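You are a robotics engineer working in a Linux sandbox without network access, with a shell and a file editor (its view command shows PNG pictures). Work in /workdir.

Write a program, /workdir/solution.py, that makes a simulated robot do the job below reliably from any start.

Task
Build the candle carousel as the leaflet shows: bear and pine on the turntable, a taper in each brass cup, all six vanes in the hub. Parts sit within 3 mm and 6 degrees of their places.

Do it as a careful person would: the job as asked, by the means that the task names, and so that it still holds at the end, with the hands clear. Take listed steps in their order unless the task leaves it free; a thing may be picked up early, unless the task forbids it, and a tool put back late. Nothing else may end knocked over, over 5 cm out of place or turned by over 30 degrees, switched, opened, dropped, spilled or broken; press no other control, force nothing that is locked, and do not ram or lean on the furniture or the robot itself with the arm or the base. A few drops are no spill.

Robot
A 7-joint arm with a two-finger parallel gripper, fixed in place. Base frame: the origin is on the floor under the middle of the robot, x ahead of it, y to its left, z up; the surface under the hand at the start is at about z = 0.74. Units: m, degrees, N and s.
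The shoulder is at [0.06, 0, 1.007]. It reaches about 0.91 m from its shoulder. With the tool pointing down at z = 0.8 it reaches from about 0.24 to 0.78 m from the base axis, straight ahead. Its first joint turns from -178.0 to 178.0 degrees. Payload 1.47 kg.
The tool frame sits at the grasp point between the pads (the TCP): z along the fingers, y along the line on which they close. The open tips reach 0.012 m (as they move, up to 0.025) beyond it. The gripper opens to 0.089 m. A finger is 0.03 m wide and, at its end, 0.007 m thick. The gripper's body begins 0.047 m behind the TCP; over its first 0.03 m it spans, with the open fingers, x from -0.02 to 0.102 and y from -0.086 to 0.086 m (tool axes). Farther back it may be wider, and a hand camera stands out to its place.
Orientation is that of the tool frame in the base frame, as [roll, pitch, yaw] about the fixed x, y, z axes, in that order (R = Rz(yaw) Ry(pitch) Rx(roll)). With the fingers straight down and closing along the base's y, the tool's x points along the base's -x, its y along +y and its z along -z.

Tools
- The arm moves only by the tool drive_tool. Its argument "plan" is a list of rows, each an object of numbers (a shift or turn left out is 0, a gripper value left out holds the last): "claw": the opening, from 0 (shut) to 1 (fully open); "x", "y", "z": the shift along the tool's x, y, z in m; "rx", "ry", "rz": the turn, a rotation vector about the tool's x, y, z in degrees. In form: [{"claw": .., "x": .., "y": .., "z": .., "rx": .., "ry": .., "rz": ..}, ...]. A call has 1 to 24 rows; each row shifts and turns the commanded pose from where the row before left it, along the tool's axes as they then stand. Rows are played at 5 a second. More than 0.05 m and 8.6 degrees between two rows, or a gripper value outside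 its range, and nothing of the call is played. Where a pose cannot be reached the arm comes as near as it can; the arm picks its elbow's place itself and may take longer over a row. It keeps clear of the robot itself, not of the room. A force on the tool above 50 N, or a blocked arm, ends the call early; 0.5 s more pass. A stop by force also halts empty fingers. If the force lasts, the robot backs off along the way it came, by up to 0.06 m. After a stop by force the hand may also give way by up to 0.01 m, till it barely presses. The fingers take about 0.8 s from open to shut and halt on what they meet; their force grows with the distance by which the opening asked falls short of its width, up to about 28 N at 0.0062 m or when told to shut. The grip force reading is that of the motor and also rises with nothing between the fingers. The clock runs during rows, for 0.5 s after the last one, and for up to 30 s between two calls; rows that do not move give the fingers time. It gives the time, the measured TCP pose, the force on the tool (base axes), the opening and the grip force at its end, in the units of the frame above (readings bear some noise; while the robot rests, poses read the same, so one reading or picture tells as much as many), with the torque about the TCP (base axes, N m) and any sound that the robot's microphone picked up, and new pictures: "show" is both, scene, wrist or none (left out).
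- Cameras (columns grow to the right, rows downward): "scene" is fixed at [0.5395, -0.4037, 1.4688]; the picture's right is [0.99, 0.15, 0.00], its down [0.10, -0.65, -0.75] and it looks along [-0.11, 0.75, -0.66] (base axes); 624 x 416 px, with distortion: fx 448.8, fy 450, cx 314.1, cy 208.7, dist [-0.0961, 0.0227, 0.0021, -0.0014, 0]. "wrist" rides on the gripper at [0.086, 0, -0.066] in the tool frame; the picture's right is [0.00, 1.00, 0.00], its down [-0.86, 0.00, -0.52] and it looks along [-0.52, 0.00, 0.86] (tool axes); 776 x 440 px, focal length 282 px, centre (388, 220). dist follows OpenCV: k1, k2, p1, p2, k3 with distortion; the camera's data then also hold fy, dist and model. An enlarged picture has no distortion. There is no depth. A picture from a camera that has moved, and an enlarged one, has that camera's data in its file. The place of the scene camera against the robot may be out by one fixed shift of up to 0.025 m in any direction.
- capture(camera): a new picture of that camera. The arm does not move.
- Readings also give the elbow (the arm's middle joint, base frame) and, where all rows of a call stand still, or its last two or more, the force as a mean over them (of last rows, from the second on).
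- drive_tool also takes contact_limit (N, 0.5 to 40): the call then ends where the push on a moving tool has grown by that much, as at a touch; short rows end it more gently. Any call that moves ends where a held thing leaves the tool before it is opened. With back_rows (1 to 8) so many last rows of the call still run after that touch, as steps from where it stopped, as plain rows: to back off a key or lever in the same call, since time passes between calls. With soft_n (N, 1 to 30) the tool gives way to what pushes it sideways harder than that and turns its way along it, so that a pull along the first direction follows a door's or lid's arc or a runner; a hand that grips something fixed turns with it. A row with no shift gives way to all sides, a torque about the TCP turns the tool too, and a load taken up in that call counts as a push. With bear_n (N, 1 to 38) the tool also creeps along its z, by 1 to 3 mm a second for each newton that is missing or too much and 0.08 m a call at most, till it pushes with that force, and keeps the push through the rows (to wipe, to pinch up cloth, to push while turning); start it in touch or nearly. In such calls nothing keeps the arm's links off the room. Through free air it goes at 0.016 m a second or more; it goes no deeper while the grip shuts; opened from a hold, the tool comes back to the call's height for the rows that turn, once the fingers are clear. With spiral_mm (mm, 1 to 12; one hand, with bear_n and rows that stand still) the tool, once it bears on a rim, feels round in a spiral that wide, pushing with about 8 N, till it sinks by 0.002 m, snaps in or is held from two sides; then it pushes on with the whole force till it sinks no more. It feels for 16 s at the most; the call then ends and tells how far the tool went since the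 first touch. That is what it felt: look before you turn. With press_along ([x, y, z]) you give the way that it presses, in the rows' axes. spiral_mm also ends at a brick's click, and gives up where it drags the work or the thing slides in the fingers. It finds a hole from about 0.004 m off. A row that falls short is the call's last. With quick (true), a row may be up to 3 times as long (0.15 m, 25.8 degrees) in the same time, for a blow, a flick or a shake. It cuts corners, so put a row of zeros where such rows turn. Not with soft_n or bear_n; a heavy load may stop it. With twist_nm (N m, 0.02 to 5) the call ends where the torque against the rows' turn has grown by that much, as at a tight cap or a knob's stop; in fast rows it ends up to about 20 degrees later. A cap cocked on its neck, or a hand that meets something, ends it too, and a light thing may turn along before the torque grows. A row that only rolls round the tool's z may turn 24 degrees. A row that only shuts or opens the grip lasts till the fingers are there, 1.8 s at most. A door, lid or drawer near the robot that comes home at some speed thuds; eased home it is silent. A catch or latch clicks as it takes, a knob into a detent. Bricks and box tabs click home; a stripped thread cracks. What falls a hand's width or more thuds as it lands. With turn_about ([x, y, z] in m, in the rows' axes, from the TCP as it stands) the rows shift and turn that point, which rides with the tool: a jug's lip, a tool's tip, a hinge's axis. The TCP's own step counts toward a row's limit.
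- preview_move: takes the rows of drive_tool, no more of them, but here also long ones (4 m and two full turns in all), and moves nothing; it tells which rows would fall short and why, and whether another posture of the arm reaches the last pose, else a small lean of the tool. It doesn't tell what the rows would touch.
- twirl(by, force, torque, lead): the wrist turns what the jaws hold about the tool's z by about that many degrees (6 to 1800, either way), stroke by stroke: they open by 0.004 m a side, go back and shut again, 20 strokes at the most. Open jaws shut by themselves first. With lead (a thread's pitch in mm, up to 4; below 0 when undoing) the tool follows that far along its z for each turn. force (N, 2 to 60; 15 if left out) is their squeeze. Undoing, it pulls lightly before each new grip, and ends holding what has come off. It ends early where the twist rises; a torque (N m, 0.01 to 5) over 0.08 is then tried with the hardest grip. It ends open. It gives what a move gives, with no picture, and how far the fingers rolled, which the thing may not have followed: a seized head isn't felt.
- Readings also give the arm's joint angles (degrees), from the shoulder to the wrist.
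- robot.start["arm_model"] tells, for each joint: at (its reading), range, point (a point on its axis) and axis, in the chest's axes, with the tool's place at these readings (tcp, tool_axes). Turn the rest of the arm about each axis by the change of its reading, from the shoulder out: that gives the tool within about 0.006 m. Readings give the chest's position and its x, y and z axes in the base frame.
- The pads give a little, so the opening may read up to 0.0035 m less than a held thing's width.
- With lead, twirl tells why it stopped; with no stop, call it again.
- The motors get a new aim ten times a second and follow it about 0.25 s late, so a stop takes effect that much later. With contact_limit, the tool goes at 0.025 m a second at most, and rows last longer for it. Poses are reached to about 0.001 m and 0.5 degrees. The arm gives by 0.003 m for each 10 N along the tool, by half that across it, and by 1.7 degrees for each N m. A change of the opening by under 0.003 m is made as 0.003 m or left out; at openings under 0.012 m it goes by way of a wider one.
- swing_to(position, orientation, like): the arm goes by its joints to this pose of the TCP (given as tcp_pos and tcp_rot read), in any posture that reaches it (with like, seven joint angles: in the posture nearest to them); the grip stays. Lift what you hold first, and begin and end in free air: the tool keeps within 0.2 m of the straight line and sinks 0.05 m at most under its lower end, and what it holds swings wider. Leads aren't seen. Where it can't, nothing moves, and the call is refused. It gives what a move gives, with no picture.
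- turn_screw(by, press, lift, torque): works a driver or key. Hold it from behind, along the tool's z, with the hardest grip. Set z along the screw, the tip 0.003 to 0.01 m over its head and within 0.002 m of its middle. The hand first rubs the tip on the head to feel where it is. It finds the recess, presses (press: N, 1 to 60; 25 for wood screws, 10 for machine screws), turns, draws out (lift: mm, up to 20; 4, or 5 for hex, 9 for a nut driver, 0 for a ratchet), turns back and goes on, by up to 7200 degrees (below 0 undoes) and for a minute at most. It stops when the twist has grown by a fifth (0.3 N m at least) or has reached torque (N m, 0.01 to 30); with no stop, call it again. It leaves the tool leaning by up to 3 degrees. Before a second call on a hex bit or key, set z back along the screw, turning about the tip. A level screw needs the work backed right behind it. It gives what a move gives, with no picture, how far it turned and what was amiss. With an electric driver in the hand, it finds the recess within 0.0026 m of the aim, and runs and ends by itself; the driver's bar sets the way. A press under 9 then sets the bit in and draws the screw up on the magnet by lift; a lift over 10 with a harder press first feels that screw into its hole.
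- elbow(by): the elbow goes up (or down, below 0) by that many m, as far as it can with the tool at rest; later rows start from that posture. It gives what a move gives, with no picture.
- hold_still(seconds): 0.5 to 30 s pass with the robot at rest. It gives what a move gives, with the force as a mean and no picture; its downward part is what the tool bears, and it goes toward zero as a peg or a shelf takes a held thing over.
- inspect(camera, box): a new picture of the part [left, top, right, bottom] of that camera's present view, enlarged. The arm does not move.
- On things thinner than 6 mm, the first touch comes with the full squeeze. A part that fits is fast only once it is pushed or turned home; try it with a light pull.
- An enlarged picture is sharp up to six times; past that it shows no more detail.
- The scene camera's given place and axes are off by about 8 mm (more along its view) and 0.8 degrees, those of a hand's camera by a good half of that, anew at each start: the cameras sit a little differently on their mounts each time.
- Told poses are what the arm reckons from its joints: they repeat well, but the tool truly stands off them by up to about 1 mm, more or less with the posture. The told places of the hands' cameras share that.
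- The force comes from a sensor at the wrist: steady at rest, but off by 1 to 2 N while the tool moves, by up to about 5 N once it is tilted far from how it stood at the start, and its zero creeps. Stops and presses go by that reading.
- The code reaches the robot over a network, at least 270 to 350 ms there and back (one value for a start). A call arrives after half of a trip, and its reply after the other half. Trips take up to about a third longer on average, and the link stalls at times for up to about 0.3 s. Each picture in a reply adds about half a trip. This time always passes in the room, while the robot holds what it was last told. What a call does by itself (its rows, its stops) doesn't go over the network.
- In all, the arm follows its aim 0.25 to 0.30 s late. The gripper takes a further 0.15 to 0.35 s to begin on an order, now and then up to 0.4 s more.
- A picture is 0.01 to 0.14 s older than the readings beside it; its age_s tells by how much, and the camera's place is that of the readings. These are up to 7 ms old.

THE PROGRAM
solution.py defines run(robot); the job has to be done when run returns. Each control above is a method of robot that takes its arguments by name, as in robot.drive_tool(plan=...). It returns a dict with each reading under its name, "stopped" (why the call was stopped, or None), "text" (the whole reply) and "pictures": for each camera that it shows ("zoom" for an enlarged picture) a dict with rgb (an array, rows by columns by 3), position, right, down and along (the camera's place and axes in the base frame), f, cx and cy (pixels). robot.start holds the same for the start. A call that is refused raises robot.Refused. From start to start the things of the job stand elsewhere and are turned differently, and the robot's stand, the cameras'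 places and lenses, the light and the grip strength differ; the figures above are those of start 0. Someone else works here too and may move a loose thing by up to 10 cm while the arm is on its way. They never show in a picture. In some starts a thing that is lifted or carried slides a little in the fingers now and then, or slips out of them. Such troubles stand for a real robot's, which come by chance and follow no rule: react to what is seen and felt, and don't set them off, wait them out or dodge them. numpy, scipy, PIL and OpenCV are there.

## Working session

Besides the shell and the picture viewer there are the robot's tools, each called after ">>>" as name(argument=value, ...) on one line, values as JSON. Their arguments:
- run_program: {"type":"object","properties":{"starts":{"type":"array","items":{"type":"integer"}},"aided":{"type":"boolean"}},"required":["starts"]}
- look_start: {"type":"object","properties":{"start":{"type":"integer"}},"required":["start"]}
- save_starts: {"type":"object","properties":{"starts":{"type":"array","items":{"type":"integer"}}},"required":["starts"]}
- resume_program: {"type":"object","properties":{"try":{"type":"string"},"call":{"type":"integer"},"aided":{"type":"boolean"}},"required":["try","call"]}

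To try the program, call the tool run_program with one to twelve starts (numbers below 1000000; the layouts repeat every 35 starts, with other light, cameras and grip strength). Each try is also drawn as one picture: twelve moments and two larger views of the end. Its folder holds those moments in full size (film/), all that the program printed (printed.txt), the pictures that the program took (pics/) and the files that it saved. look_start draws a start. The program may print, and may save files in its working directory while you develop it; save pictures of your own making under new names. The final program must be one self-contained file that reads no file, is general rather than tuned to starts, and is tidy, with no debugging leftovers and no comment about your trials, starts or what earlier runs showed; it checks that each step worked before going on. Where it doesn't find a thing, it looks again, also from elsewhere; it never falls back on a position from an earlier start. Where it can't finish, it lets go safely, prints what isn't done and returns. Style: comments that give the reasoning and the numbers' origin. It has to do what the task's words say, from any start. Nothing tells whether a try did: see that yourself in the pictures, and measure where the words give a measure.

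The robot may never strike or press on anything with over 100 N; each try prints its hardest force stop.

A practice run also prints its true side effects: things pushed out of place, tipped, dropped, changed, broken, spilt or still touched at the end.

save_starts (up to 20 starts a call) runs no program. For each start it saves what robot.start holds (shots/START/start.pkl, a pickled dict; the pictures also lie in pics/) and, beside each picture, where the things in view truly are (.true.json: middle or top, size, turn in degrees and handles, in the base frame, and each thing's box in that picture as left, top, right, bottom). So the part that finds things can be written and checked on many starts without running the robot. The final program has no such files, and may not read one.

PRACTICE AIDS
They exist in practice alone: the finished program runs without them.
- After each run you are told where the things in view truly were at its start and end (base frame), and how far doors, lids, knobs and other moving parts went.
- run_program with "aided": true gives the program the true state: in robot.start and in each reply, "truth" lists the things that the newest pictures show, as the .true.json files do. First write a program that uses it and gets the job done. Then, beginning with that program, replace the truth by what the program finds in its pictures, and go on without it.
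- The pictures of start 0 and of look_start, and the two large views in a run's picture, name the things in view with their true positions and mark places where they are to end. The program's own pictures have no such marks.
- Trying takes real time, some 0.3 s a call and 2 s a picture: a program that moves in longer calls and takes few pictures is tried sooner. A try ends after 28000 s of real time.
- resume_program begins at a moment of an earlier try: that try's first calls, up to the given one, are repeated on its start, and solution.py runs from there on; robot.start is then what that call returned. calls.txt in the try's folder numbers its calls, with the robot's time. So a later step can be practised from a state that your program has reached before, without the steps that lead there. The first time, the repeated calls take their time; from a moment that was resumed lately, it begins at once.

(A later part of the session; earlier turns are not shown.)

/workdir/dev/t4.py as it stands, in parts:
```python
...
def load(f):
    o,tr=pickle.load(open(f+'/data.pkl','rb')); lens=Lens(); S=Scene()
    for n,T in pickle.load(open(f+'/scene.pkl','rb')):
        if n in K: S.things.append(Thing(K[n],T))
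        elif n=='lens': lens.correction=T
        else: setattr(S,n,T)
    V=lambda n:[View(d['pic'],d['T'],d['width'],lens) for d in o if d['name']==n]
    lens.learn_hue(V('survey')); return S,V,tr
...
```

```bash
cd /workdir && cat src/70_planning.py; cat dev/lib.py dev/spy.py dev/c1.py dev/t3.py dev/t4.py dev/t5.py
```

```text
# ---------------------------------------------------------------------------
# Grasps, and room for the hand
# ---------------------------------------------------------------------------

GAP = 4 * MM        # between an open pad and the part: the looks are good to about 1 mm
STANDOFF = 45 * MM  # how far the hand stands back from a grasp, along its fingers
# Added to the hand's boxes when planning; the fingers are measured closely, the body roughly.
PADDING = MM * np.array([0, 0.5, 2, 3, 3, 8, 8, 8, 8, 10])[:, None, None] * [[-1], [1]]

# tool is the tool's pose in the part's frame; a grasp that is not firm only serves to move a
# part to where it can be taken better.
Grasp = collections.namedtuple("Grasp", "tool width cost firm")
DOWNWARD = rot("x", 180)


def padded_boxes(opening):
    boxes = hand_boxes(opening)
    return np.where(boxes == 0, 0, boxes + PADDING)


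def pinches(centre, frames, width, pitches, depths, sides=(0,), cost=0.0, firm=True):
    """Grasps that close along each frame's y on a point of the part (mm).

    The fingers come along the frame's z, pitched about y. depths tell how far their tips go
    past the point, the best first, and sides how far it lies off the middle of the pads.
    """
    for frame, pitch, depth, side in itertools.product(frames, pitches, depths, sides):
        tool = (shift(*np.array(centre) * MM) @ frame @ rot("y", pitch)
                @ shift(side * MM, 0, depth * MM - fingertip(width * MM)))
        yield Grasp(tool, width * MM, cost + 0.08 * (depths[0] - depth) + 0.04 * abs(side), firm)


def both_ways(frame=DOWNWARD):
    return [frame, frame @ rot("z", 180)]


def fan(*angles):
    return sorted({sign * angle for angle in angles for sign in (1, -1)}, key=abs)


def vane_grasps():
    # With the peg towards the camera, it and its socket are seen as it goes in.
    for frame, cost in zip(both_ways(), (1.5, 0.0)):
        for roll in fan(0, 8, 16, 24, 32):
            # The pads turn the shank flat from 10 degrees off; beyond, it jams on its corners.
            width = 7.8 * np.cos(np.radians(roll)) + 12 * abs(np.sin(np.radians(roll)))
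            for x, depths in ((19, (4.5, 2.5)), (13, (4.5, 2.5))):
                yield from pinches((x, 0, 6), [rot("x", roll) @ frame], width, fan(0, 15, 30, 45),
                                   depths, cost=cost + abs(roll) / 12 + (19 - x) / 30, firm=abs(roll) < 10)
    for roll in fan(90, 100):
        yield from pinches((21, 0, 6), both_ways(rot("x", roll)), 12 + (abs(roll) > 90), fan(0, 20),
                           (3, 1.5), cost=2, firm=False)
    yield from pinches((0, 0, -7.5), both_ways(rot("z", 90)), 8, fan(0, 20, 40, 60), (5, 2),
                       (0, 7, -7), cost=3, firm=False)


def all_grasps(kind):
    around = [spin @ DOWNWARD for spin in spins(20, 360)]
    edgewise, sides = both_ways(rot("z", 90) @ DOWNWARD), (0, 7, -7)
    if kind is TURNTABLE:
        yield from pinches((0, 0, 143), around, 10, fan(0, 15, 30, 45), (6.5, 3), sides)
        yield from pinches((0, 0, 95), around, 18, fan(50, 65, 80), (10,), cost=1)
    elif kind in (BEAR, PINE):
        # By the faces; one that has fallen on a face is taken by its widest points.
        middle, ends, width = {BEAR: ((-2, 0, 33), (3.7, 0, 29), 45.6),
                               PINE: ((0, 0, 34), (0, 0, 18.5), 38)}[kind]
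        yield from pinches(middle, both_ways(), 8, fan(0, 15, 30, 40, 50, 60), (10, 5), sides)
        yield from pinches(ends, edgewise, width, fan(20, 35, 50, 65), (6, 3), sides, cost=4)
    elif kind is TAPER:
        yield from pinches((0, 0, 60), around, 18, fan(0, 15, 30, 45, 60), (10, 5), sides[:1])
    elif kind is HUB:
        yield from pinches((0, 0, 10), around, 56.4, fan(0, 15, 30, 45, 55, 65), (7, 3), sides)
        yield from pinches((0, 0, 9), around, 56.4, fan(115, 135, 160), (4,), sides, 4, False)
    else:
        yield from vane_grasps()


def opened(grasp):
    return grasp.width + 2 * GAP


@functools.lru_cache(None)
def grasps_of(kind):
    """The grasps in which the hand meets the part with its pads alone."""
    def fits(grasp):
        points = apply(inv(grasp.tool), kind.shape.cloud)
        points = points[points[:, 2] < 0.03]
        return (box_clearance(hand_boxes(grasp.width + 2.4 * MM), points).min() > 0.6 * MM
                and box_clearance(padded_boxes(opened(grasp))[2:], points).min() > 2 * MM)
    return [grasp for grasp in all_grasps(kind) if fits(grasp)]


class Space:
    """The room that the table and the things on it leave; never told as more than 40 mm."""

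    def __init__(self, scene, *but):
        clouds = [thing.cloud for thing in scene.things if thing not in but]
        self.cloud = np.vstack([*clouds, scene.strangers, [(0, 0, 0)]])
        self.tree = cKDTree(self.cloud)

    def for_hand(self, tool, opening):
        boxes, room = padded_boxes(opening), 0.04
        points = (self.cloud - tool[:3, 3]) @ tool[:3, :3]
        points = points[(points[:, 2] < 0.07) & (np.abs(points[:, 1]) < 0.13)
                        & (np.abs(points[:, 0] - 0.03) < 0.13)]
        # A thinned cloud narrows the search down to the points that can be the nearest.
        for stride, slack in ((16, 0.012), (1, 0)):
            if len(points):
                distance = box_clearance(boxes, points[::stride])
                room = min(room, distance.min())
                points = points[np.repeat(distance < room + slack + 0.02, stride)[:len(points)]]
        return min(room, apply(tool, box_corners(boxes))[:, 2].min() - TABLE)

    def for_points(self, points, radius=0.0):
        distance = self.tree.query(points, distance_upper_bound=radius + 0.04)[0].min()
        return min(distance - radius, points[:, 2].min() - radius - TABLE, 0.04)

    def for_grasp(self, tool, grasp, rise):
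        """The least room as the open hand comes or goes along its fingers, and as the shut one
        comes or goes straight up."""
        moves = [(tool @ shift(z=-back), opened(grasp)) for back in (0, 0.012, 0.027, STANDOFF)]
        moves += [(shift(z=up) @ tool, grasp.width) for up in np.arange(0, rise + 0.01, 0.018)]
        room = 1.0
        for T, opening in moves:
            room = min(room, self.for_hand(T, opening))
            if room < MM:
                break
        return room


# ---------------------------------------------------------------------------
# Choosing grasps, view points and ways
# ---------------------------------------------------------------------------

def posture_cost(joints, room):
    """Low for postures well within the joints' ranges, with elbow and forearm upright."""
    cost = 3 * np.clip(1 - room / 20, 0, 1) ** 2 + 0.3 * (joints[:, 2] ** 2 + joints[:, 4] ** 2)
    return np.where(room < 3, np.inf, cost)


def cheapest(costs, extra, patience=500):
    """The index for which costs + extra(index) is least, or None; extra is never below 0 and
    takes long to work out."""
    choice, least = None, np.inf
    for count, index in enumerate(np.argsort(costs)):
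        if costs[index] >= least or count > (60 if choice is not None else 0) + patience * (least > 6):
            break
        total = costs[index] + extra(index)
        if total < least:
            choice, least = index, total
    return choice


# Where a part is to go: its pose, how far above it the way down starts, and what that costs.
Goal = collections.namedtuple("Goal", "pose rise cost seat")


class Planner:
    def __init__(self, arm, scene):
        self.arm, self.chain, self.scene = arm, arm.chain, scene

    def bearing(self, point):
        """Azimuth and distance of a point from the shoulder."""
        x, y = point[:2] - self.chain.shoulder[:2]
        return np.degrees(np.arctan2(y, x)), np.hypot(x, y)

    def postures(self, tools):
        """Joints and costs for tool poses; fingers that point up or into the table are out."""
        joints, costs = np.zeros((len(tools), 7)), np.full(len(tools), np.inf)
        worth = (tools[:, 2, 2] < -0.25) & (tools[:, 2, 3] > TABLE)
        if worth.any():
            joints[worth], room = self.chain.inverse(tools[worth])
            costs[worth] = posture_cost(joints[worth], room) + 0.5 * (1 + tools[worth, 2, 2])
        return joints, costs

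    def station_cost(self, space, tool, joints, grasp, rise):
        """The cost of tight room around a grasp, and of the reach to the ends of its ways."""
        room = space.for_grasp(tool, grasp, rise)
        if room < MM or space.for_points(self.chain.link_spheres(joints[None])[0], 0.06) < 0.01:
            return np.inf
        ends = self.chain.inverse([tool @ shift(z=-STANDOFF), shift(z=rise) @ tool], joints)
        return 6 * max(0, 1 - room / (6 * MM)) ** 2 + 0.3 * posture_cost(*ends).max()

    def transfer(self, part, grasps, goals, held=False):
        """The best (grasp, goal) to take the part with and bring it to, or None."""
        space, tools = Space(self.scene, part), np.array([grasp.tool for grasp in grasps])
        costs = np.array([grasp.cost for grasp in grasps])
        if not held:
            taking, cost = self.postures(part.pose @ tools)
            costs = costs + cost
        pairs = list(itertools.product(np.flatnonzero(costs < np.inf), range(len(goals))))
        if not pairs:
            return None
        puts = np.array([goals[g].pose @ tools[k] for k, g in pairs])
        putting, cost = self.postures(puts)

        @functools.lru_cache(None)
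        def take_cost(k):
            return 0 if held else self.station_cost(space, part.pose @ tools[k], taking[k], grasps[k],
                                                    lift_height(part))

        def extra(index):
            k, g = pairs[index]
            if take_cost(k) == np.inf:
                return np.inf
            return take_cost(k) + self.station_cost(space, puts[index], putting[index], grasps[k],
                                                    goals[g].rise)

        index = cheapest(cost + [costs[k] + goals[g].cost for k, g in pairs], extra, 3000)
        return None if index is None else (grasps[pairs[index][0]], goals[pairs[index][1]])

    def free_spots(self, part, count=3):
        """Places well within the table, at an easy reach and far from other things."""
        cloud = Space(self.scene, part).cloud
        x, y = np.meshgrid(*2 * [np.arange(-0.7, 0.7, 0.02)])
        reach, places = np.hypot(x, y).ravel(), np.c_[x.ravel(), y.ravel()] + self.chain.shoulder[:2]
        free = np.minimum(cKDTree(cloud[:, :2]).query(places)[0], -beyond(self.scene.outline, places))
        worth = np.minimum(free - part.kind.shape.radius, 0.06) - 2 * (reach - 0.45) ** 2
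        worth[(free < part.kind.shape.radius + 0.01) | (reach < 0.3) | (reach > 0.68)] = -np.inf
        spots = []
        while len(spots) < count and worth.max() > -np.inf:
            spots.append((places[worth.argmax()], -20 * worth.max()))
            worth[np.linalg.norm(places - spots[-1][0], axis=1) < 0.08] = -np.inf
        return spots

    def resting_places(self, part):
        """Goals on the bare table. Best are those that leave the part on its usual side, and
        turned so that its usual grasp suits the arm."""
        kind, goals = part.kind, []
        landings = [(rest, 0 if index == 0 else 8) for index, rest in enumerate(kind.rests)]
        if kind is VANE:
            # Let go up to 26 degrees off its usual side, a vane falls onto that side.
            landings = [(kind.rests[0] @ rot("x", roll), abs(roll) / 20) for roll in fan(0, 13, 26)]
        usual = min(grasps_of(kind), key=lambda grasp: grasp.cost).tool
        for (place, spot_cost), spin in itertools.product(self.free_spots(part), spins(30, 360)):
            frame = shift(*place, TABLE) @ spin
            next_cost = min(self.postures((frame @ kind.rests[0] @ usual)[None])[1][0], 4)
            for landing, cost in landings:
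                corners = apply(landing, kind.shape.corners)
                T = frame @ shift(*-corners.mean(0)[:2], -corners[:, 2].min()) @ landing
                goals.append(Goal(T, 0.04, cost + spot_cost + 2 * next_cost + 1.2, None))
        return goals

    def view_point(self, points, distance, earlier, load, but, turned=False):
        """A tool pose and its joints from which the camera sees the points from a new side
        (or, with turned, with the hand turned anew)."""
        centre, tools, sights = points.mean(0), [], []
        rays = unit(np.array([(0, 0, 1), (0, -0.4, 1), (0.45, -0.2, 1), (-0.45, -0.2, 1)]))
        for yaw, tilt, ray in itertools.product(range(-150, 151, 30), (-10, 10, 30, 50), rays):
            T = pointing_down(self.bearing(centre)[0] + yaw, tilt)
            sights.append((T @ MOUNT)[:3, :3] @ ray)
            tools.append(shift(*(centre - distance * sights[-1] - (T @ MOUNT)[:3, 3])) @ T)
        tools, sights = np.array(tools), np.array(sights)
        joints, costs = self.postures(tools)
        costs += 0.3 * np.abs(joints - self.arm.joints).max(1) + 2.5 * (1 + sights[:, 2])
        for view in earlier:
            apart = np.arccos(np.clip(sights @ unit(centre - view.camera[:3, 3]), -1, 1))
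            costs += 3 * np.clip(1 - apart / np.radians(40), 0, 1)
            costs += 4 * turned * np.clip(tools[:, :3, 0] @ view.tool[:3, 0], 0, 1)
        space, bodies = Space(self.scene, *load[:1]), self.scene.bodies(*but, *load[:1])
        probes, hand = some(points, 30), hand_shape(round(self.arm.opening / MM))

        def extra(index):
            tool = tools[index]
            if self.room_at(space, joints[index:index + 1], load)[0] < 0.025:
                return np.inf
            own = [(hand, tool)] + ([(load[0].kind.shape, tool @ load[1])] if load else [])
            return 4 * hidden(probes, (tool @ MOUNT)[:3, 3], bodies + own).mean()

        index = cheapest(costs, extra)
        return None if index is None else (tools[index], joints[index])

    def room_at(self, space, joints, load):
        """The room for hand, forearm and load (a part and its pose in the hand) in each posture."""
        rooms = []
        for tool, links in zip(self.chain.forward(joints)[0], self.chain.link_spheres(joints)):
            rooms.append(min(space.for_hand(tool, self.arm.opening), space.for_points(links, 0.06)))
            if load:
                points = apply(tool @ load[1], some(load[0].kind.shape.cloud, 300))
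                rooms[-1] = min(rooms[-1], space.for_points(points))
        return np.array(rooms)

    def above(self, tool, joints, height):
        """Joints for the tool raised to that height, moved in or out if the reach calls for it."""
        if height < tool[2, 3] + 0.02:
            return []
        outward = unit((tool[:3, 3] - self.chain.shoulder) * (1, 1, 0))
        raised = [shift(*(out * outward + (height - tool[2, 3]) * UP)) @ tool
                  for out in (0, -0.04, 0.04, -0.08, 0.08, -0.14, 0.14)]
        found, room = self.chain.inverse(raised, joints)
        return list(found[room > 1][:1])

    def route(self, goal, joints, load):
        """Postures to swing through: the lowest way up, over and down that keeps 30 mm from
        everything, except near its ends. Low, since a part that slips then falls least."""
        space, start = Space(self.scene, *load[:1]), self.arm.joints
        ends = self.chain.forward(np.array([start, joints]))[0][:, :3, 3]
        end_rooms = self.room_at(space, np.array([start, joints]), load)
        best, most = None, -np.inf
        for height in ends[:, 2].min() + np.array([0, 0.04, 0.08, 0.13, 0.19, 0.26, 0.34]):
            way = [start, *self.above(self.arm.pose, start, height),
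                   *self.above(goal, joints, height), joints]
            # Postures 1.5 degrees of the shoulder or 6 of the hand's roll apart: about 20 mm.
            steps = np.vstack([np.linspace(a, b, 2 + int((np.abs(b - a) * SWEEP).max() / 0.02))
                               for a, b in zip(way, way[1:])])
            away = np.linalg.norm(self.chain.forward(steps)[0][:, None, :3, 3] - ends, axis=2)
            wanted = np.minimum((0.7 * end_rooms + 0.2 * away).min(1), 0.03)
            spare = (self.room_at(space, steps, load) - wanted).min()
            if spare > most:
                best, most = way, spare
            if spare > -MM:
                break
        if most < -0.015:
            raise Setback("no free way for the arm")
        # swing_to keeps near the straight line, so a wide arc goes in pieces of 45 degrees.
        return [q for a, b in zip(best, best[1:])
                for q in np.linspace(a, b, 2 + int(abs(b[0] - a[0]) / np.radians(45)))[1:]]


# How far (m) the farthest point of hand or load moves for a radian of each joint.
SWEEP = np.array([0.75, 0.75, 0.5, 0.55, 0.3, 0.35, 0.15])


def lift_height(part):
    """Enough to draw a part out of whatever holds it, and to clear the low things around."""
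    return 0.04 + part.kind.entry * (part.kind is not TURNTABLE or part.parent is not None)
import glob,os
_src=''.join(open(f).read() for f in sorted(glob.glob('/workdir/src/*.py')))
open('/workdir/dev/_all.py','w').write(_src)
exec(compile(_src,'/workdir/dev/_all.py','exec'))
import pickle,time,sys,json
sys.path.insert(0,'/workdir/dev')
from show import mont
np.set_printoptions(precision=1,suppress=True,linewidth=170)
def overlay(v,bodies,im=None,others=()):
    im=v.rgb[:,:,::-1].copy() if im is None else im
    for sh,T in bodies:
        e=Edges(sh,T,v,0.001,others)
        if e.count:
            for p,s in zip(e.pixels,e.outline): cv2.circle(im,(int(p[0]*16),int(p[1]*16)),12,(255,0,255) if s else (255,255,0),-1,cv2.LINE_AA,4)
    return im
def eul(T): return Rotation.from_matrix(T[:3,:3]).as_euler('xyz',degrees=True)
NAMES={'base':'base','turntable':'turntable','bear':'bear','pine':'pine','taper':'taper','hub':'hub','vane':'carousel vane','candle block':'block','vane holder':'holder','leaflet':'leaflet'}
def versus(kind,T,tr):
    P=apply(T,kind.shape.corners); c=apply(T,kind.shape.centre if kind is not LEAFLET else (0,0,.133))
    t=[t for t in tr if NAMES[kind.name] in t['name']]
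    if not t: return 'no truth'
    t=min(t,key=lambda t:np.linalg.norm(c[:2]-t['centre'][:2]))
    return f"d{(c-t['centre'])*1e3} yaw {wrap(heading(T)-t['yaw'],kind.period or 1):.0f} tilt {lean(T):.0f}/{t['tilt']}"

import pickle, traceback
PREVIEW=False
class Spy:
    def __init__(s,robot):
        s.robot=robot; s.start=robot.start; s.Refused=robot.Refused; s.f=open('log.txt','w',buffering=1); s.n=0
    def __getattr__(s,name):
        def call(**kw):
            s.n+=1
            if PREVIEW and name=='drive_tool': s.f.write('   PREVIEW '+s.robot.preview_move(plan=kw['plan'])['text'][:600]+'\n')
            try: r=getattr(s.robot,name)(**kw)
            except s.Refused as e:
                s.f.write(f'   #{s.n} {name} REFUSED {e}\n'); raise
            if 'tcp_pos' in r:
                s.f.write(f"   #{s.n} {name} t{r['clock']} n{len(kw.get('plan',[]))} {r['tcp_pos']} {r['tcp_rot']} w{r['width']} F{r['wrist_force']} q{[round(x) for x in r['joint angles']]} {r['text'][:r['text'].find('clock')][:300]!r}\n")
            if PREVIEW and name=='drive_tool': s.f.write('   TEXT '+repr(r['text'][-350:])+'\n')
            return r
        return call
_run=run
def run(robot):
    spy=Spy(robot)
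    try: _run(spy)
    except Exception: spy.f.write(traceback.format_exc()); print('CRASH',traceback.format_exc()[-200:])

import pickle
def run(robot):
    arm=Arm(robot); K=arm.chain; out=[]; truth={}
    def cam(p,yaw,tilt):
        T=pointing_down(yaw,31.1+tilt); T[:3,3]=np.array(p)-T[:3,:3]@MOUNT[:3,3]; return T
    def go(T):
        q,room=K.inverse(T)
        if room[0]<2: print('unreach',T[:3,3]); return False
        n=int(abs(q[0]-arm.joints)[0]/0.9)+1
        for x in np.linspace(arm.joints,q[0],n+1)[1:]: arm.swing(K.forward(x[None])[0][0],x)
        return True
    def shot(name,pt=None,half=0):
        box=[0,0,776,440]
        if pt is not None:
            q=apply(inv(arm.pose@MOUNT),pt); u,v=q[:2]/q[2]*282+(388,220); h=max(220/6,282*half/q[2]); w=h*388/220
            box=[int(x) for x in (max(0,u-w),max(0,v-h),min(776,u+w),min(440,v+h))]
        r=robot.inspect(camera='wrist',box=box)
        out.append(dict(name=name,pic=r['pictures']['zoom'],T=arm.pose,width=arm.opening,box=box))
        for t in r['truth']: truth[(t['name'],*np.round(t['centre'],2))]=t
    T=arm.aim.copy(); T[2,3]=1.10; arm.move(T)
    az0=np.degrees(np.arctan2(T[1,3],T[0,3]-.06))
    H=shift(.06,0,1.1)@rot('z',az0)@shift(.45)@pointing_down(np.clip(-np.degrees(arm.joints[6]),-120,120)); arm.swing(H,K.inverse(H)[0][0])
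    st=[(0.57,a,-16) for a in(100,60,25,-10,-50)]+[(0.72,a,4) for a in(-35,0,30,60,95)]
    for i,(r,a,t) in enumerate(st):
        go(cam(apply(shift(.06,0,1.19)@rot('z',a),(r,0,0)),a,t))
        shot('survey')
    k=0
    for t in list(truth.values()):
        c=np.array(t['centre']); az=np.degrees(np.arctan2(c[1],c[0]-.06)); F=shift(c[0],c[1],1.14)@rot('z',az)
        if t['name']=='carousel vane' and abs(t['tilt']-5)>1:
            k+=1
            for d in((0.12,0.17,0),(-0.05,0,0),(0.12,-0.17,0)):
                if go(cam(apply(F,d),az,(-12 if np.hypot(*c[:2])<0.62 else 5))): shot('vane%d'%k,c,0.065)
        if t['name']=='carousel base':
            for d,yaw,tilt in(((0.05,0,0),0,-15),((0.25,0.0,0),0,-31),((0,.15,0),90,-20),((0.2,0,0),0,-5),((0,-.15,0),-90,-20)):
                if go(cam(apply(F,d),az+yaw,tilt)): shot('base',c-(0,0,.015),0.125)
    pickle.dump((out,list(truth.values())),open('data.pkl','wb')); print(len(out))
from lib import *
def stock(f):
    o,tr=pickle.load(open(f+'/data.pkl','rb')); lens=Lens(); t0=time.time()
    V=lambda n:[View(d['pic'],d['T'],d['width'],lens) for d in o if d['name']==n]
    vs=V('survey'); lens.learn_hue(vs); top=TopView(vs,(0.45,0.2),0.85); S=Scene(); S.outline=top.table_outline()
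    S.search(BASE,top,False); b=S.all(BASE)[0]
    b.put(calibrate(lens,BASE.shape,b.pose,V('base')+vs)); b.put(best_fit(BASE,b.pose,V('base'),[]).pose); b.put(calibrate(lens,BASE.shape,b.pose,V('base')+vs))
    S.take_stock(TopView(vs,(0.45,0.2),0.85))
    return S,o,tr,lens,vs,time.time()-t0
if __name__=='__main__':
  for f in sys.argv[1:]:
    S,o,tr,lens,vs,dt=stock(f)
    print(f,round(dt),'s missing',[k.name for k in S.missing()],'strangers',len(S.strangers)//10,np.unique((S.strangers[:,:2]*10).round(),axis=0).tolist(), 'supports',' '.join(f"{t.kind.name[:3]}{getattr(t,'support',0)*100:.0f}" for t in S.things))
    for t in S.things:
        c=t.centre; tt=[x for x in tr if NAMES[t.kind.name] in x['name']]
        if t.kind is LEAFLET or not tt: continue
        x=min(tt,key=lambda x:np.linalg.norm(c[:2]-x['centre'][:2])); d=(c-x['centre'])*1e3
        if np.hypot(*d[:2])>2 or (t.kind is not TAPER and (abs(d[2])>2 or abs(wrap(heading(t.pose)-x['yaw'],t.kind.period))>4)) or abs(lean(t.pose)-x['tilt'])>4: print('    ',t.kind.name,round(getattr(t,'support',0),2),versus(t.kind,t.pose,tr))
    pickle.dump([(t.kind.name,t.pose) for t in S.things]+[('outline',S.outline),('strangers',S.strangers),('lens',lens.correction)],open(f+'/scene.pkl','wb'))
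from lib import *
K={k.name:k for k in KINDS}
def load(f):
    o,tr=pickle.load(open(f+'/data.pkl','rb')); lens=Lens(); S=Scene()
    for n,T in pickle.load(open(f+'/scene.pkl','rb')):
        if n in K: S.things.append(Thing(K[n],T))
        elif n=='lens': lens.correction=T
        else: setattr(S,n,T)
    V=lambda n:[View(d['pic'],d['T'],d['width'],lens) for d in o if d['name']==n]
    lens.learn_hue(V('survey')); return S,V,tr
if __name__=='__main__':
  ims=[]
  for s in(4,9,22,7):
    S,V,tr=load(f'../runs/015_start{s}')
    for t in tr:
        if t['name']=='carousel vane' and min([np.linalg.norm(x.centre-t['centre']) for x in S.all(VANE)])>.004:
            print(s,t)
            for k in range(1,7):
                vs=V('vane%d'%k)
                if vs and np.linalg.norm(vs[0].project(np.array(t['centre']))[0]-vs[0].size/2)<60: ims+=[cv2.resize(overlay(v,S.bodies()),(518,293)) for v in (vs*3)[:3]]
  mont(ims,3,'v.jpg')
from lib import *
from t4 import load
for s in map(int,sys.argv[1:]):
    S,V,tr=load(f'../runs/015_start{s}')
    for t in tr:
        if t['name']=='carousel vane' and abs(t['tilt']-5)>1 and abs(t['tilt']-33)>1:
            for k in range(1,7):
                vs=V('vane%d'%k)
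                if vs and np.linalg.norm(vs[0].project(np.array(t['centre']))[0]-vs[0].size/2)<60:
                    keep=list(S.things); S.things=[x for x in keep if x.kind is not VANE or np.linalg.norm(x.centre-t['centre'])>.02]
                    t0=time.time(); top=TopView(vs,t['centre'],0.16); top.explain(S.bodies()); print(s,t['tilt'],len(vs),'views')
                    for sc,T in top.search(VANE,S.outline,(0,),(0,.012,.022),3,True):
                        F=best_fit(VANE,T,vs,S.bodies(),FREE); print('   ',round(sc,2),versus(VANE,T,tr),'->',round(F.support,2),versus(VANE,F.pose,tr),eul(F.pose)[:2],round(time.time()-t0,1))
                    S.things=keep
```

View /workdir/start0/pics/000_scene.png

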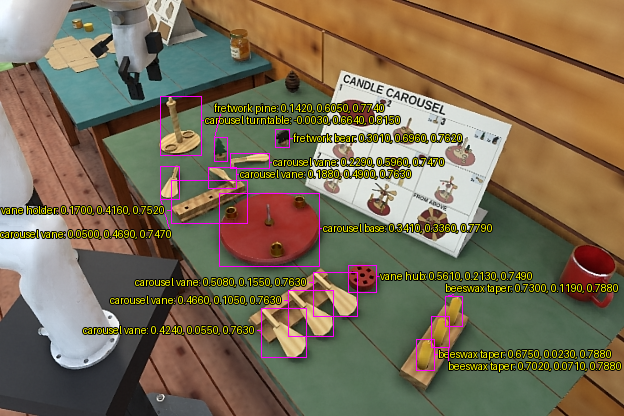

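```bash
cd /workdir && ls; ls runs | tail -30; ls runs/009_start0; cat runs/009_start0/printed.txt | head -60; python3 -c "
import json;d=json.load(open('shots/0/pics/000_scene.true.json'))
for t in (d if isinstance(d,list) else d.get('things',d)): print(t)" | cut -c1-260
```

```text
dev
pics
runs
shots
solution.py
src
start0
004_start0
005_start0
006_start0
008_start0
009_start0
010_start0
010_start12
010_start16
010_start2
010_start22
010_start28
010_start30
010_start33
010_start4
010_start5
010_start7
010_start9
011_start33
012_start0
013_start33
014_start33
015_start12
015_start16
015_start2
015_start22
015_start30
015_start4
015_start5
015_start7
015_start9
bear_h.pkl
bear_in.pkl
bear_out.pkl
calls.txt
film
film.png
hub_h.pkl
hub_in.pkl
hub_out.pkl
pics
pine_h.pkl
pine_in.pkl
pine_out.pkl
printed.txt
solution.py
taper0_h.pkl
taper0_in.pkl
taper0_out.pkl
taper1_h.pkl
taper1_in.pkl
taper1_out.pkl
taper2_h.pkl
taper2_in.pkl
taper2_out.pkl
tt_h.pkl
tt_in.pkl
tt_out.pkl
vane0_h.pkl
vane0_in.pkl
vane0_out.pkl
vane1_h.pkl
vane1_in.pkl
vane1_out.pkl
vane2_h.pkl
vane2_in.pkl
vane2_out.pkl
grip 0.024 0.024 0.1 [0.0, 0.0, 0.0] 1.7
go [0.0348 0.4911 1.02  ] err [0.3 0.  0.4] deg 0.00 t 2.7 F [-0.2, 0.0, -0.1] [92.1, 2.6, 0.8, 105.0, -0.1, 72.3, -87.1]
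swing [-0.0032  0.6645  1.02  ] [ 0.1  0.3 -0.1] [95. 50.  0. 34. -0. 96.  4.] [96.0, 49.7, -1.7, 34.8, 1.3, 95.4, 3.8] 5.7
go [-0.0032  0.6645  0.9218] err [ 0.1 -0.1 -0.3] deg 0.12 t 7.3 F [0.0, -0.1, 0.0] [96.0, 43.6, -1.0, 61.6, 0.7, 74.7, 3.9]
go [-0.0032  0.6645  0.9018] err [ 0.2  0.  -0.5] deg 0.21 t 9.1 F [0.0, 0.0, 0.1] [95.9, 44.0, -0.8, 64.2, 0.6, 71.7, 3.9]
grip 0 0.01 28.3 [0.1, -0.2, 0.0] 10.7
go [-0.0032  0.6645  0.9318] err [ 0.1 -0.1 -0.1] deg 0.12 t 12.3 F [0.0, 0.1, -0.9] [95.8, 43.4, -0.6, 60.2, 0.4, 76.2, 4.0]
go [-0.0032  0.6645  1.08  ] err [  0.3  -1.5 -49.4] deg 0.06 t 14.0 F [-0.1, -0.2, -0.3] [95.4, 56.3, 0.0, 21.0, 0.0, 102.7, 4.2]
swing [0.3407 0.3363 1.08  ] [ 0.3 -0.2 -0.1] [ 50.  -8.   0. 107.   0.  81.  10.] [48.6, -7.9, 1.5, 107.0, 0.0, 81.0, 9.9] 16.7
go [0.3407 0.3363 0.9878] err [-0.2 -0.4  0.1] deg 0.36 t 18.6 F [0.0, 0.0, -0.6] [48.0, -6.7, 2.1, 120.9, 0.0, 65.9, 9.9]
go [0.3407 0.3363 0.9778] err [-0.2 -0.5 -0. ] deg 0.36 t 20.2 F [0.0, 0.1, -0.4] [47.9, -6.4, 2.2, 122.2, 0.0, 64.3, 9.9]
  z above 0.047985647392390085
stopped stopped in row 2: the force on the tool changed by as much as was asked; the commanded pose now lies on the row's line, as far along as the tool got clock: 23.5
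tcp_pos: [0.3413, 0.3369, 0.9294]
tcp_rot: [179.8, 0.0, 40.3]
wrist_force: [0.0, -0.1, 0.6]
torque: [0.04, -0.01, 0.0]
width: 0.0096
grasp_force: 28.3
joint angles: [47.6, -3.4, 2.6, 127.2, -0.1, 56.2, 10.0]
elbow: [0.0821, 0.0279, 1.3031]
joints allow a turn about the tool's z of: [160.
  z above -0.00041435260760991355
clock: 24.8 | tcp_pos: [0.3413, 0.3369, 0.9294] | tcp_rot: [179.8, 0.0, 40.3] | wrist_force: [0.0, -0.1, 0.3] | mean force: [0.06, -0.05, 0.33] | torque: [0.03, -0.01, 0.0] | width: 0.0096 | grasp_force: 27.6 | joint angles: [47.6, -3.3, 2.6, 127.2, -0.1, 56.2, 10.0] | elbow: [0.0821, 0.0279, 1.3031] | chest position: [0.0001, -0.0, 1.0067] | chest axes: [[1.0, 0.0, 0.0], [0.0, 1.0, 0.0], [0.0, 0.0, 1.0]]
grip 0.018000000000000002 0.018 0.1 [0.0, -0.1, 0.2] 26.7
go [0.3412 0.337  0.9794] err [-0.7 -0.8  0.3] deg 0.41 t 27.9 F [-0.4, 0.0, -0.2] [47.2, -6.4, 2.9, 121.9, 0.3, 64.5, 10.1]
[('carousel base', [0.341, 0.336, 0.779], -38.0, 0), ('carousel turntable', [0.341, 0.336, 0.843], 20.0, 0)]
grip 0.022 0.0221 0.2 [-0.1, -0.1, 0.0] 29.6
swing [0.1282 0.5964 0.95  ] [-0.   0.3  0.4] [ 93.  15.   0. 110. -51.  46.  95.] [89.9, 15.3, 3.4, 109.5, -52.1, 47.2, 95.9] 32.7
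go [0.1282 0.5964 0.8149] err [-0.3  0.3  0.4] deg 0.20 t 34.3 F [0.0, 1.1, -0.6] [93.2, 29.1, -2.1, 111.1, -65.3, 36.8, 113.8]
go [0.1282 0.5964 0.7949] err [-0.4  0.1  0.2] deg 0.14 t 36.1 F [-0.1, 0.8, -0.7] [93.5, 31.7, -2.6, 110.5, -67.3, 35.6, 116.4]
grip 0 0.0079 28.0 [-0.1, 0.8, -0.7] 37.9
go [0.1282 0.5964 0.8249] err [ 0.3 -0.4 -0.6] deg 0.22 t 39.5 F [0.0, 0.7, -0.9] [92.7, 27.9, -1.4, 111.4, -64.4, 37.3, 112.5]
go [0.1282 0.5964 1.05  ] err [ 0.4 -0.7 -1.2] deg 0.27 t 41.6 F [0.2, 0.9, -0.9] [89.0, 9.6, 5.7, 101.9, -44.3, 57.1, 84.4]
swing [0.3719 0.3646 1.05  ] [-0.2 -0.4 -0.5] [ 64.  21.   0.  79. -29. 107. 133.] [64.8, 21.4, -0.4, 79.5, -28.6, 107.3, 132.7] 43.6
go [0.3719 0.3646 0.8409] err [-0.2 -0.6 -0.2] deg 0.14 t 46.1 F [-1.5, 0.2, -0.5] [62.9, 31.3, -0.1, 98.6, -28.4, 81.0, 145.1]
go [0.3719 0.3646 0.8309] err [ 0.1 -0.1  0.8] deg 0.00 t 47.8 F [-0.8, 0.5, 1.2] [62.9, 32.3, -0.2, 98.6, -28.6, 80.1, 145.6]
  z above 0.0027539929165193433
stopped stopped in row 1: the force on the tool changed by as much as was asked; the commanded pose now lies on the row's line, as far along as the tool got clock: 49.2
tcp_pos: [0.3722, 0.3649, 0.8283]
tcp_rot: [179.9, -40.0, -70.0]
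wrist_force: [-1.0, 0.3, 0.6]
torque: [-0.01, -0.21, 0.09]
width: 0.0079
grasp_force: 27.3
joint angles: [62.9, 32.7, -0.2, 98.5, -28.6, 79.8, 145.7]
elbow: [0.1521, 0.18, 1.2248]
joints allow a turn about the tool's z of: 
  z above -0.0006460070834806153
clock: 50.5 | tcp_pos: [0.3722, 0.3649, 0.8284] | tcp_rot: [179.9, -40.0, -70.0] | wrist_force: [-1.3, 0.1, 0.1] | mean force: [-1.23, 0.16, 0.2] | torque: [-0.01, -0.19, 0.08] | width: 0.0079 | grasp_force: 28.2 | joint angles: [62.8, 32.7, -0.2, 98.5, -28.5, 79.8, 145.7] | elbow: [0.1528, 0.1802, 1.2249] | chest position: [0.0001, -0.0, 1.0067] | chest axes: [[1.0, 0.0, 0.0], [0.0, 1.0, 0.0], [0.0, 0.0, 1.0]]
grip 0.016 0.0161 0.1 [-1.4, 0.2, -0.3] 52.4
go [0.3613 0.3951 0.8666] err [-0.5 -1.1 -0.3] deg 0.10 t 53.6 F [-1.2, 0.2, -0.6] [64.9, 33.3, 0.6, 90.8, -27.1, 87.2, 144.5]
[('carousel base', [0.341, 0.336, 0.779], -38.0, 0), ('carousel turntable', [0.341, 0.336, 0.843], 21.0, 0), ('fretwork pine', [0.377, 0.35, 0.808], -70.0, 0), ('carousel leaflet', [0.627, 0.488, 0.873], -29.0, 0)]
grip 0.022 0.0221 0.1 [-1.4, 0.1, -0.5] 55.5
go [0.3613 0.3951 0.95  ] err [-0.7 -0.3  0.2] deg 0.22 t 56.9 F [-1.6, 0.0, -0.5] [65.6, 28.3, 0.5, 84.8, -26.8, 97.1, 140.0]
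swing [0.2929 0.6876 0.95  ] [-0.1  0.4 -0.1] [ 73.  31.   0.  92. -39.  25.  56.] [72.9, 31.0, 0.3, 91.5, -40.1, 25.6, 56.9] 59.6
go [0.2929 0.6876 0.8049] err [0.3 0.  0.9] deg 0.14 t 62.0 F [0.3, 0.6, -0.9] [79.9, 45.8, -11.5, 91.3, -51.2, 11.1, 74.4]
go [0.2929 0.6876 0.7849] err [-0.2  0.1 -0.1] deg 0.14 t 64.6 F [0.1, 0.6, -0.6] [81.3, 48.6, -13.6, 90.3, -52.3, 9.2, 77.1]
grip 0 0.0079 27.5 [0.1, 0.7, -0.7] 66.3
go [0.2929 0.6876 0.8149] err [-0.2 -0.2 -0. ] deg 0.14 t 67.9 F [0.1, 0.8, -0.9] [79.6, 44.5, -10.8, 91.8, -50.6, 11.8, 73.3]
{'name': 'carousel base', 'centre': [0.341, 0.336, 0.779], 'size': [0.23, 0.23, 0.078], 'yaw': -38.0, 'tilt': 0, 'foot_top_z': [0.74, 0.818], 'box': [219, 193, 319, 266]}
{'name': 'carousel turntable', 'centre': [-0.003, 0.664, 0.815], 'size': [0.12, 0.12, 0.151], 'yaw': 71.0, 'tilt': 0, 'foot_top_z': [0.74, 0.891], 'box': [160, 96, 201, 155]}
{'name': 'fretwork bear', 'centre': [0.301, 0.696, 0.762], 'size': [0.046, 0.028, 0.044], 'yaw': -132.0, 'tilt': 0, 'foot_top_z': [0.74, 0.784], 'box': [275, 129, 289, 147]}
{'name': 'fretwork pine', 'centre': [0.142, 0.605, 0.774], 'size': [0.038, 0.028, 0.068], 'yaw': 31.0, 'tilt': 0, 'foot_top_z': [0.74, 0.808], 'box': [214, 137, 227, 161]}
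{'name': 'beeswax taper', 'centre': [0.675, 0.023, 0.788], 'size': [0.018, 0.018, 0.085], 'yaw': -30.0, 'tilt': 0, 'foot_top_z': [0.746, 0.831], 'box': [416, 339, 434, 370]}
{'name': 'beeswax taper', 'centre': [0.702, 0.071, 0.788], 'size': [0.018, 0.018, 0.085], 'yaw': -30.0, 'tilt': 0, 'foot_top_z': [0.746, 0.831], 'box': [431, 316, 449, 347]}
{'name': 'beeswax taper', 'centre': [0.73, 0.119, 0.788], 'size': [0.018, 0.018, 0.085], 'yaw': -30.0, 'tilt': 0, 'foot_top_z': [0.746, 0.831], 'box': [445, 296, 462, 326]}
{'name': 'vane hub', 'centre': [0.561, 0.213, 0.749], 'size': [0.056, 0.057, 0.018], 'yaw': 51.0, 'tilt': 0, 'foot_top_z': [0.74, 0.758], 'box': [348, 265, 376, 292]}
{'name': 'carousel vane', 'centre': [0.05, 0.469, 0.747], 'size': [0.111, 0.041, 0.032], 'yaw': -83.0, 'tilt': 33, 'foot_top_z': [0.715, 0.78], 'box': [160, 166, 179, 199]}
{'name': 'carousel vane', 'centre': [0.229, 0.596, 0.747], 'size': [0.111, 0.041, 0.032], 'yaw': 32.0, 'tilt': 33, 'foot_top_z': [0.715, 0.78], 'box': [230, 153, 269, 168]}
{'name': 'carousel vane', 'centre': [0.188, 0.49, 0.763], 'size': [0.111, 0.041, 0.032], 'yaw': 136.0, 'tilt': 5, 'foot_top_z': [0.742, 0.784], 'box': [208, 167, 236, 188]}
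{'name': 'carousel vane', 'centre': [0.424, 0.055, 0.763], 'size': [0.111, 0.041, 0.032], 'yaw': -40.0, 'tilt': 5, 'foot_top_z': [0.742, 0.784], 'box': [261, 308, 306, 357]}
{'name': 'carousel vane', 'centre': [0.466, 0.105, 0.763], 'size': [0.111, 0.041, 0.032], 'yaw': -40.0, 'tilt': 5, 'foot_top_z': [0.742, 0.784], 'box': [288, 290, 333, 336]}
{'name': 'carousel vane', 'centre': [0.508, 0.155, 0.763], 'size': [0.111, 0.041, 0.032], 'yaw': -40.0, 'tilt': 5, 'foot_top_z': [0.742, 0.784], 'box': [313, 272, 357, 316]}
{'name': 'vane holder', 'centre': [0.17, 0.416, 0.752], 'size': [0.065, 0.18, 0.024], 'yaw': 136.0, 'tilt': 0, 'foot_top_z': [0.74, 0.764], 'box': [171, 180, 247, 223]}
```

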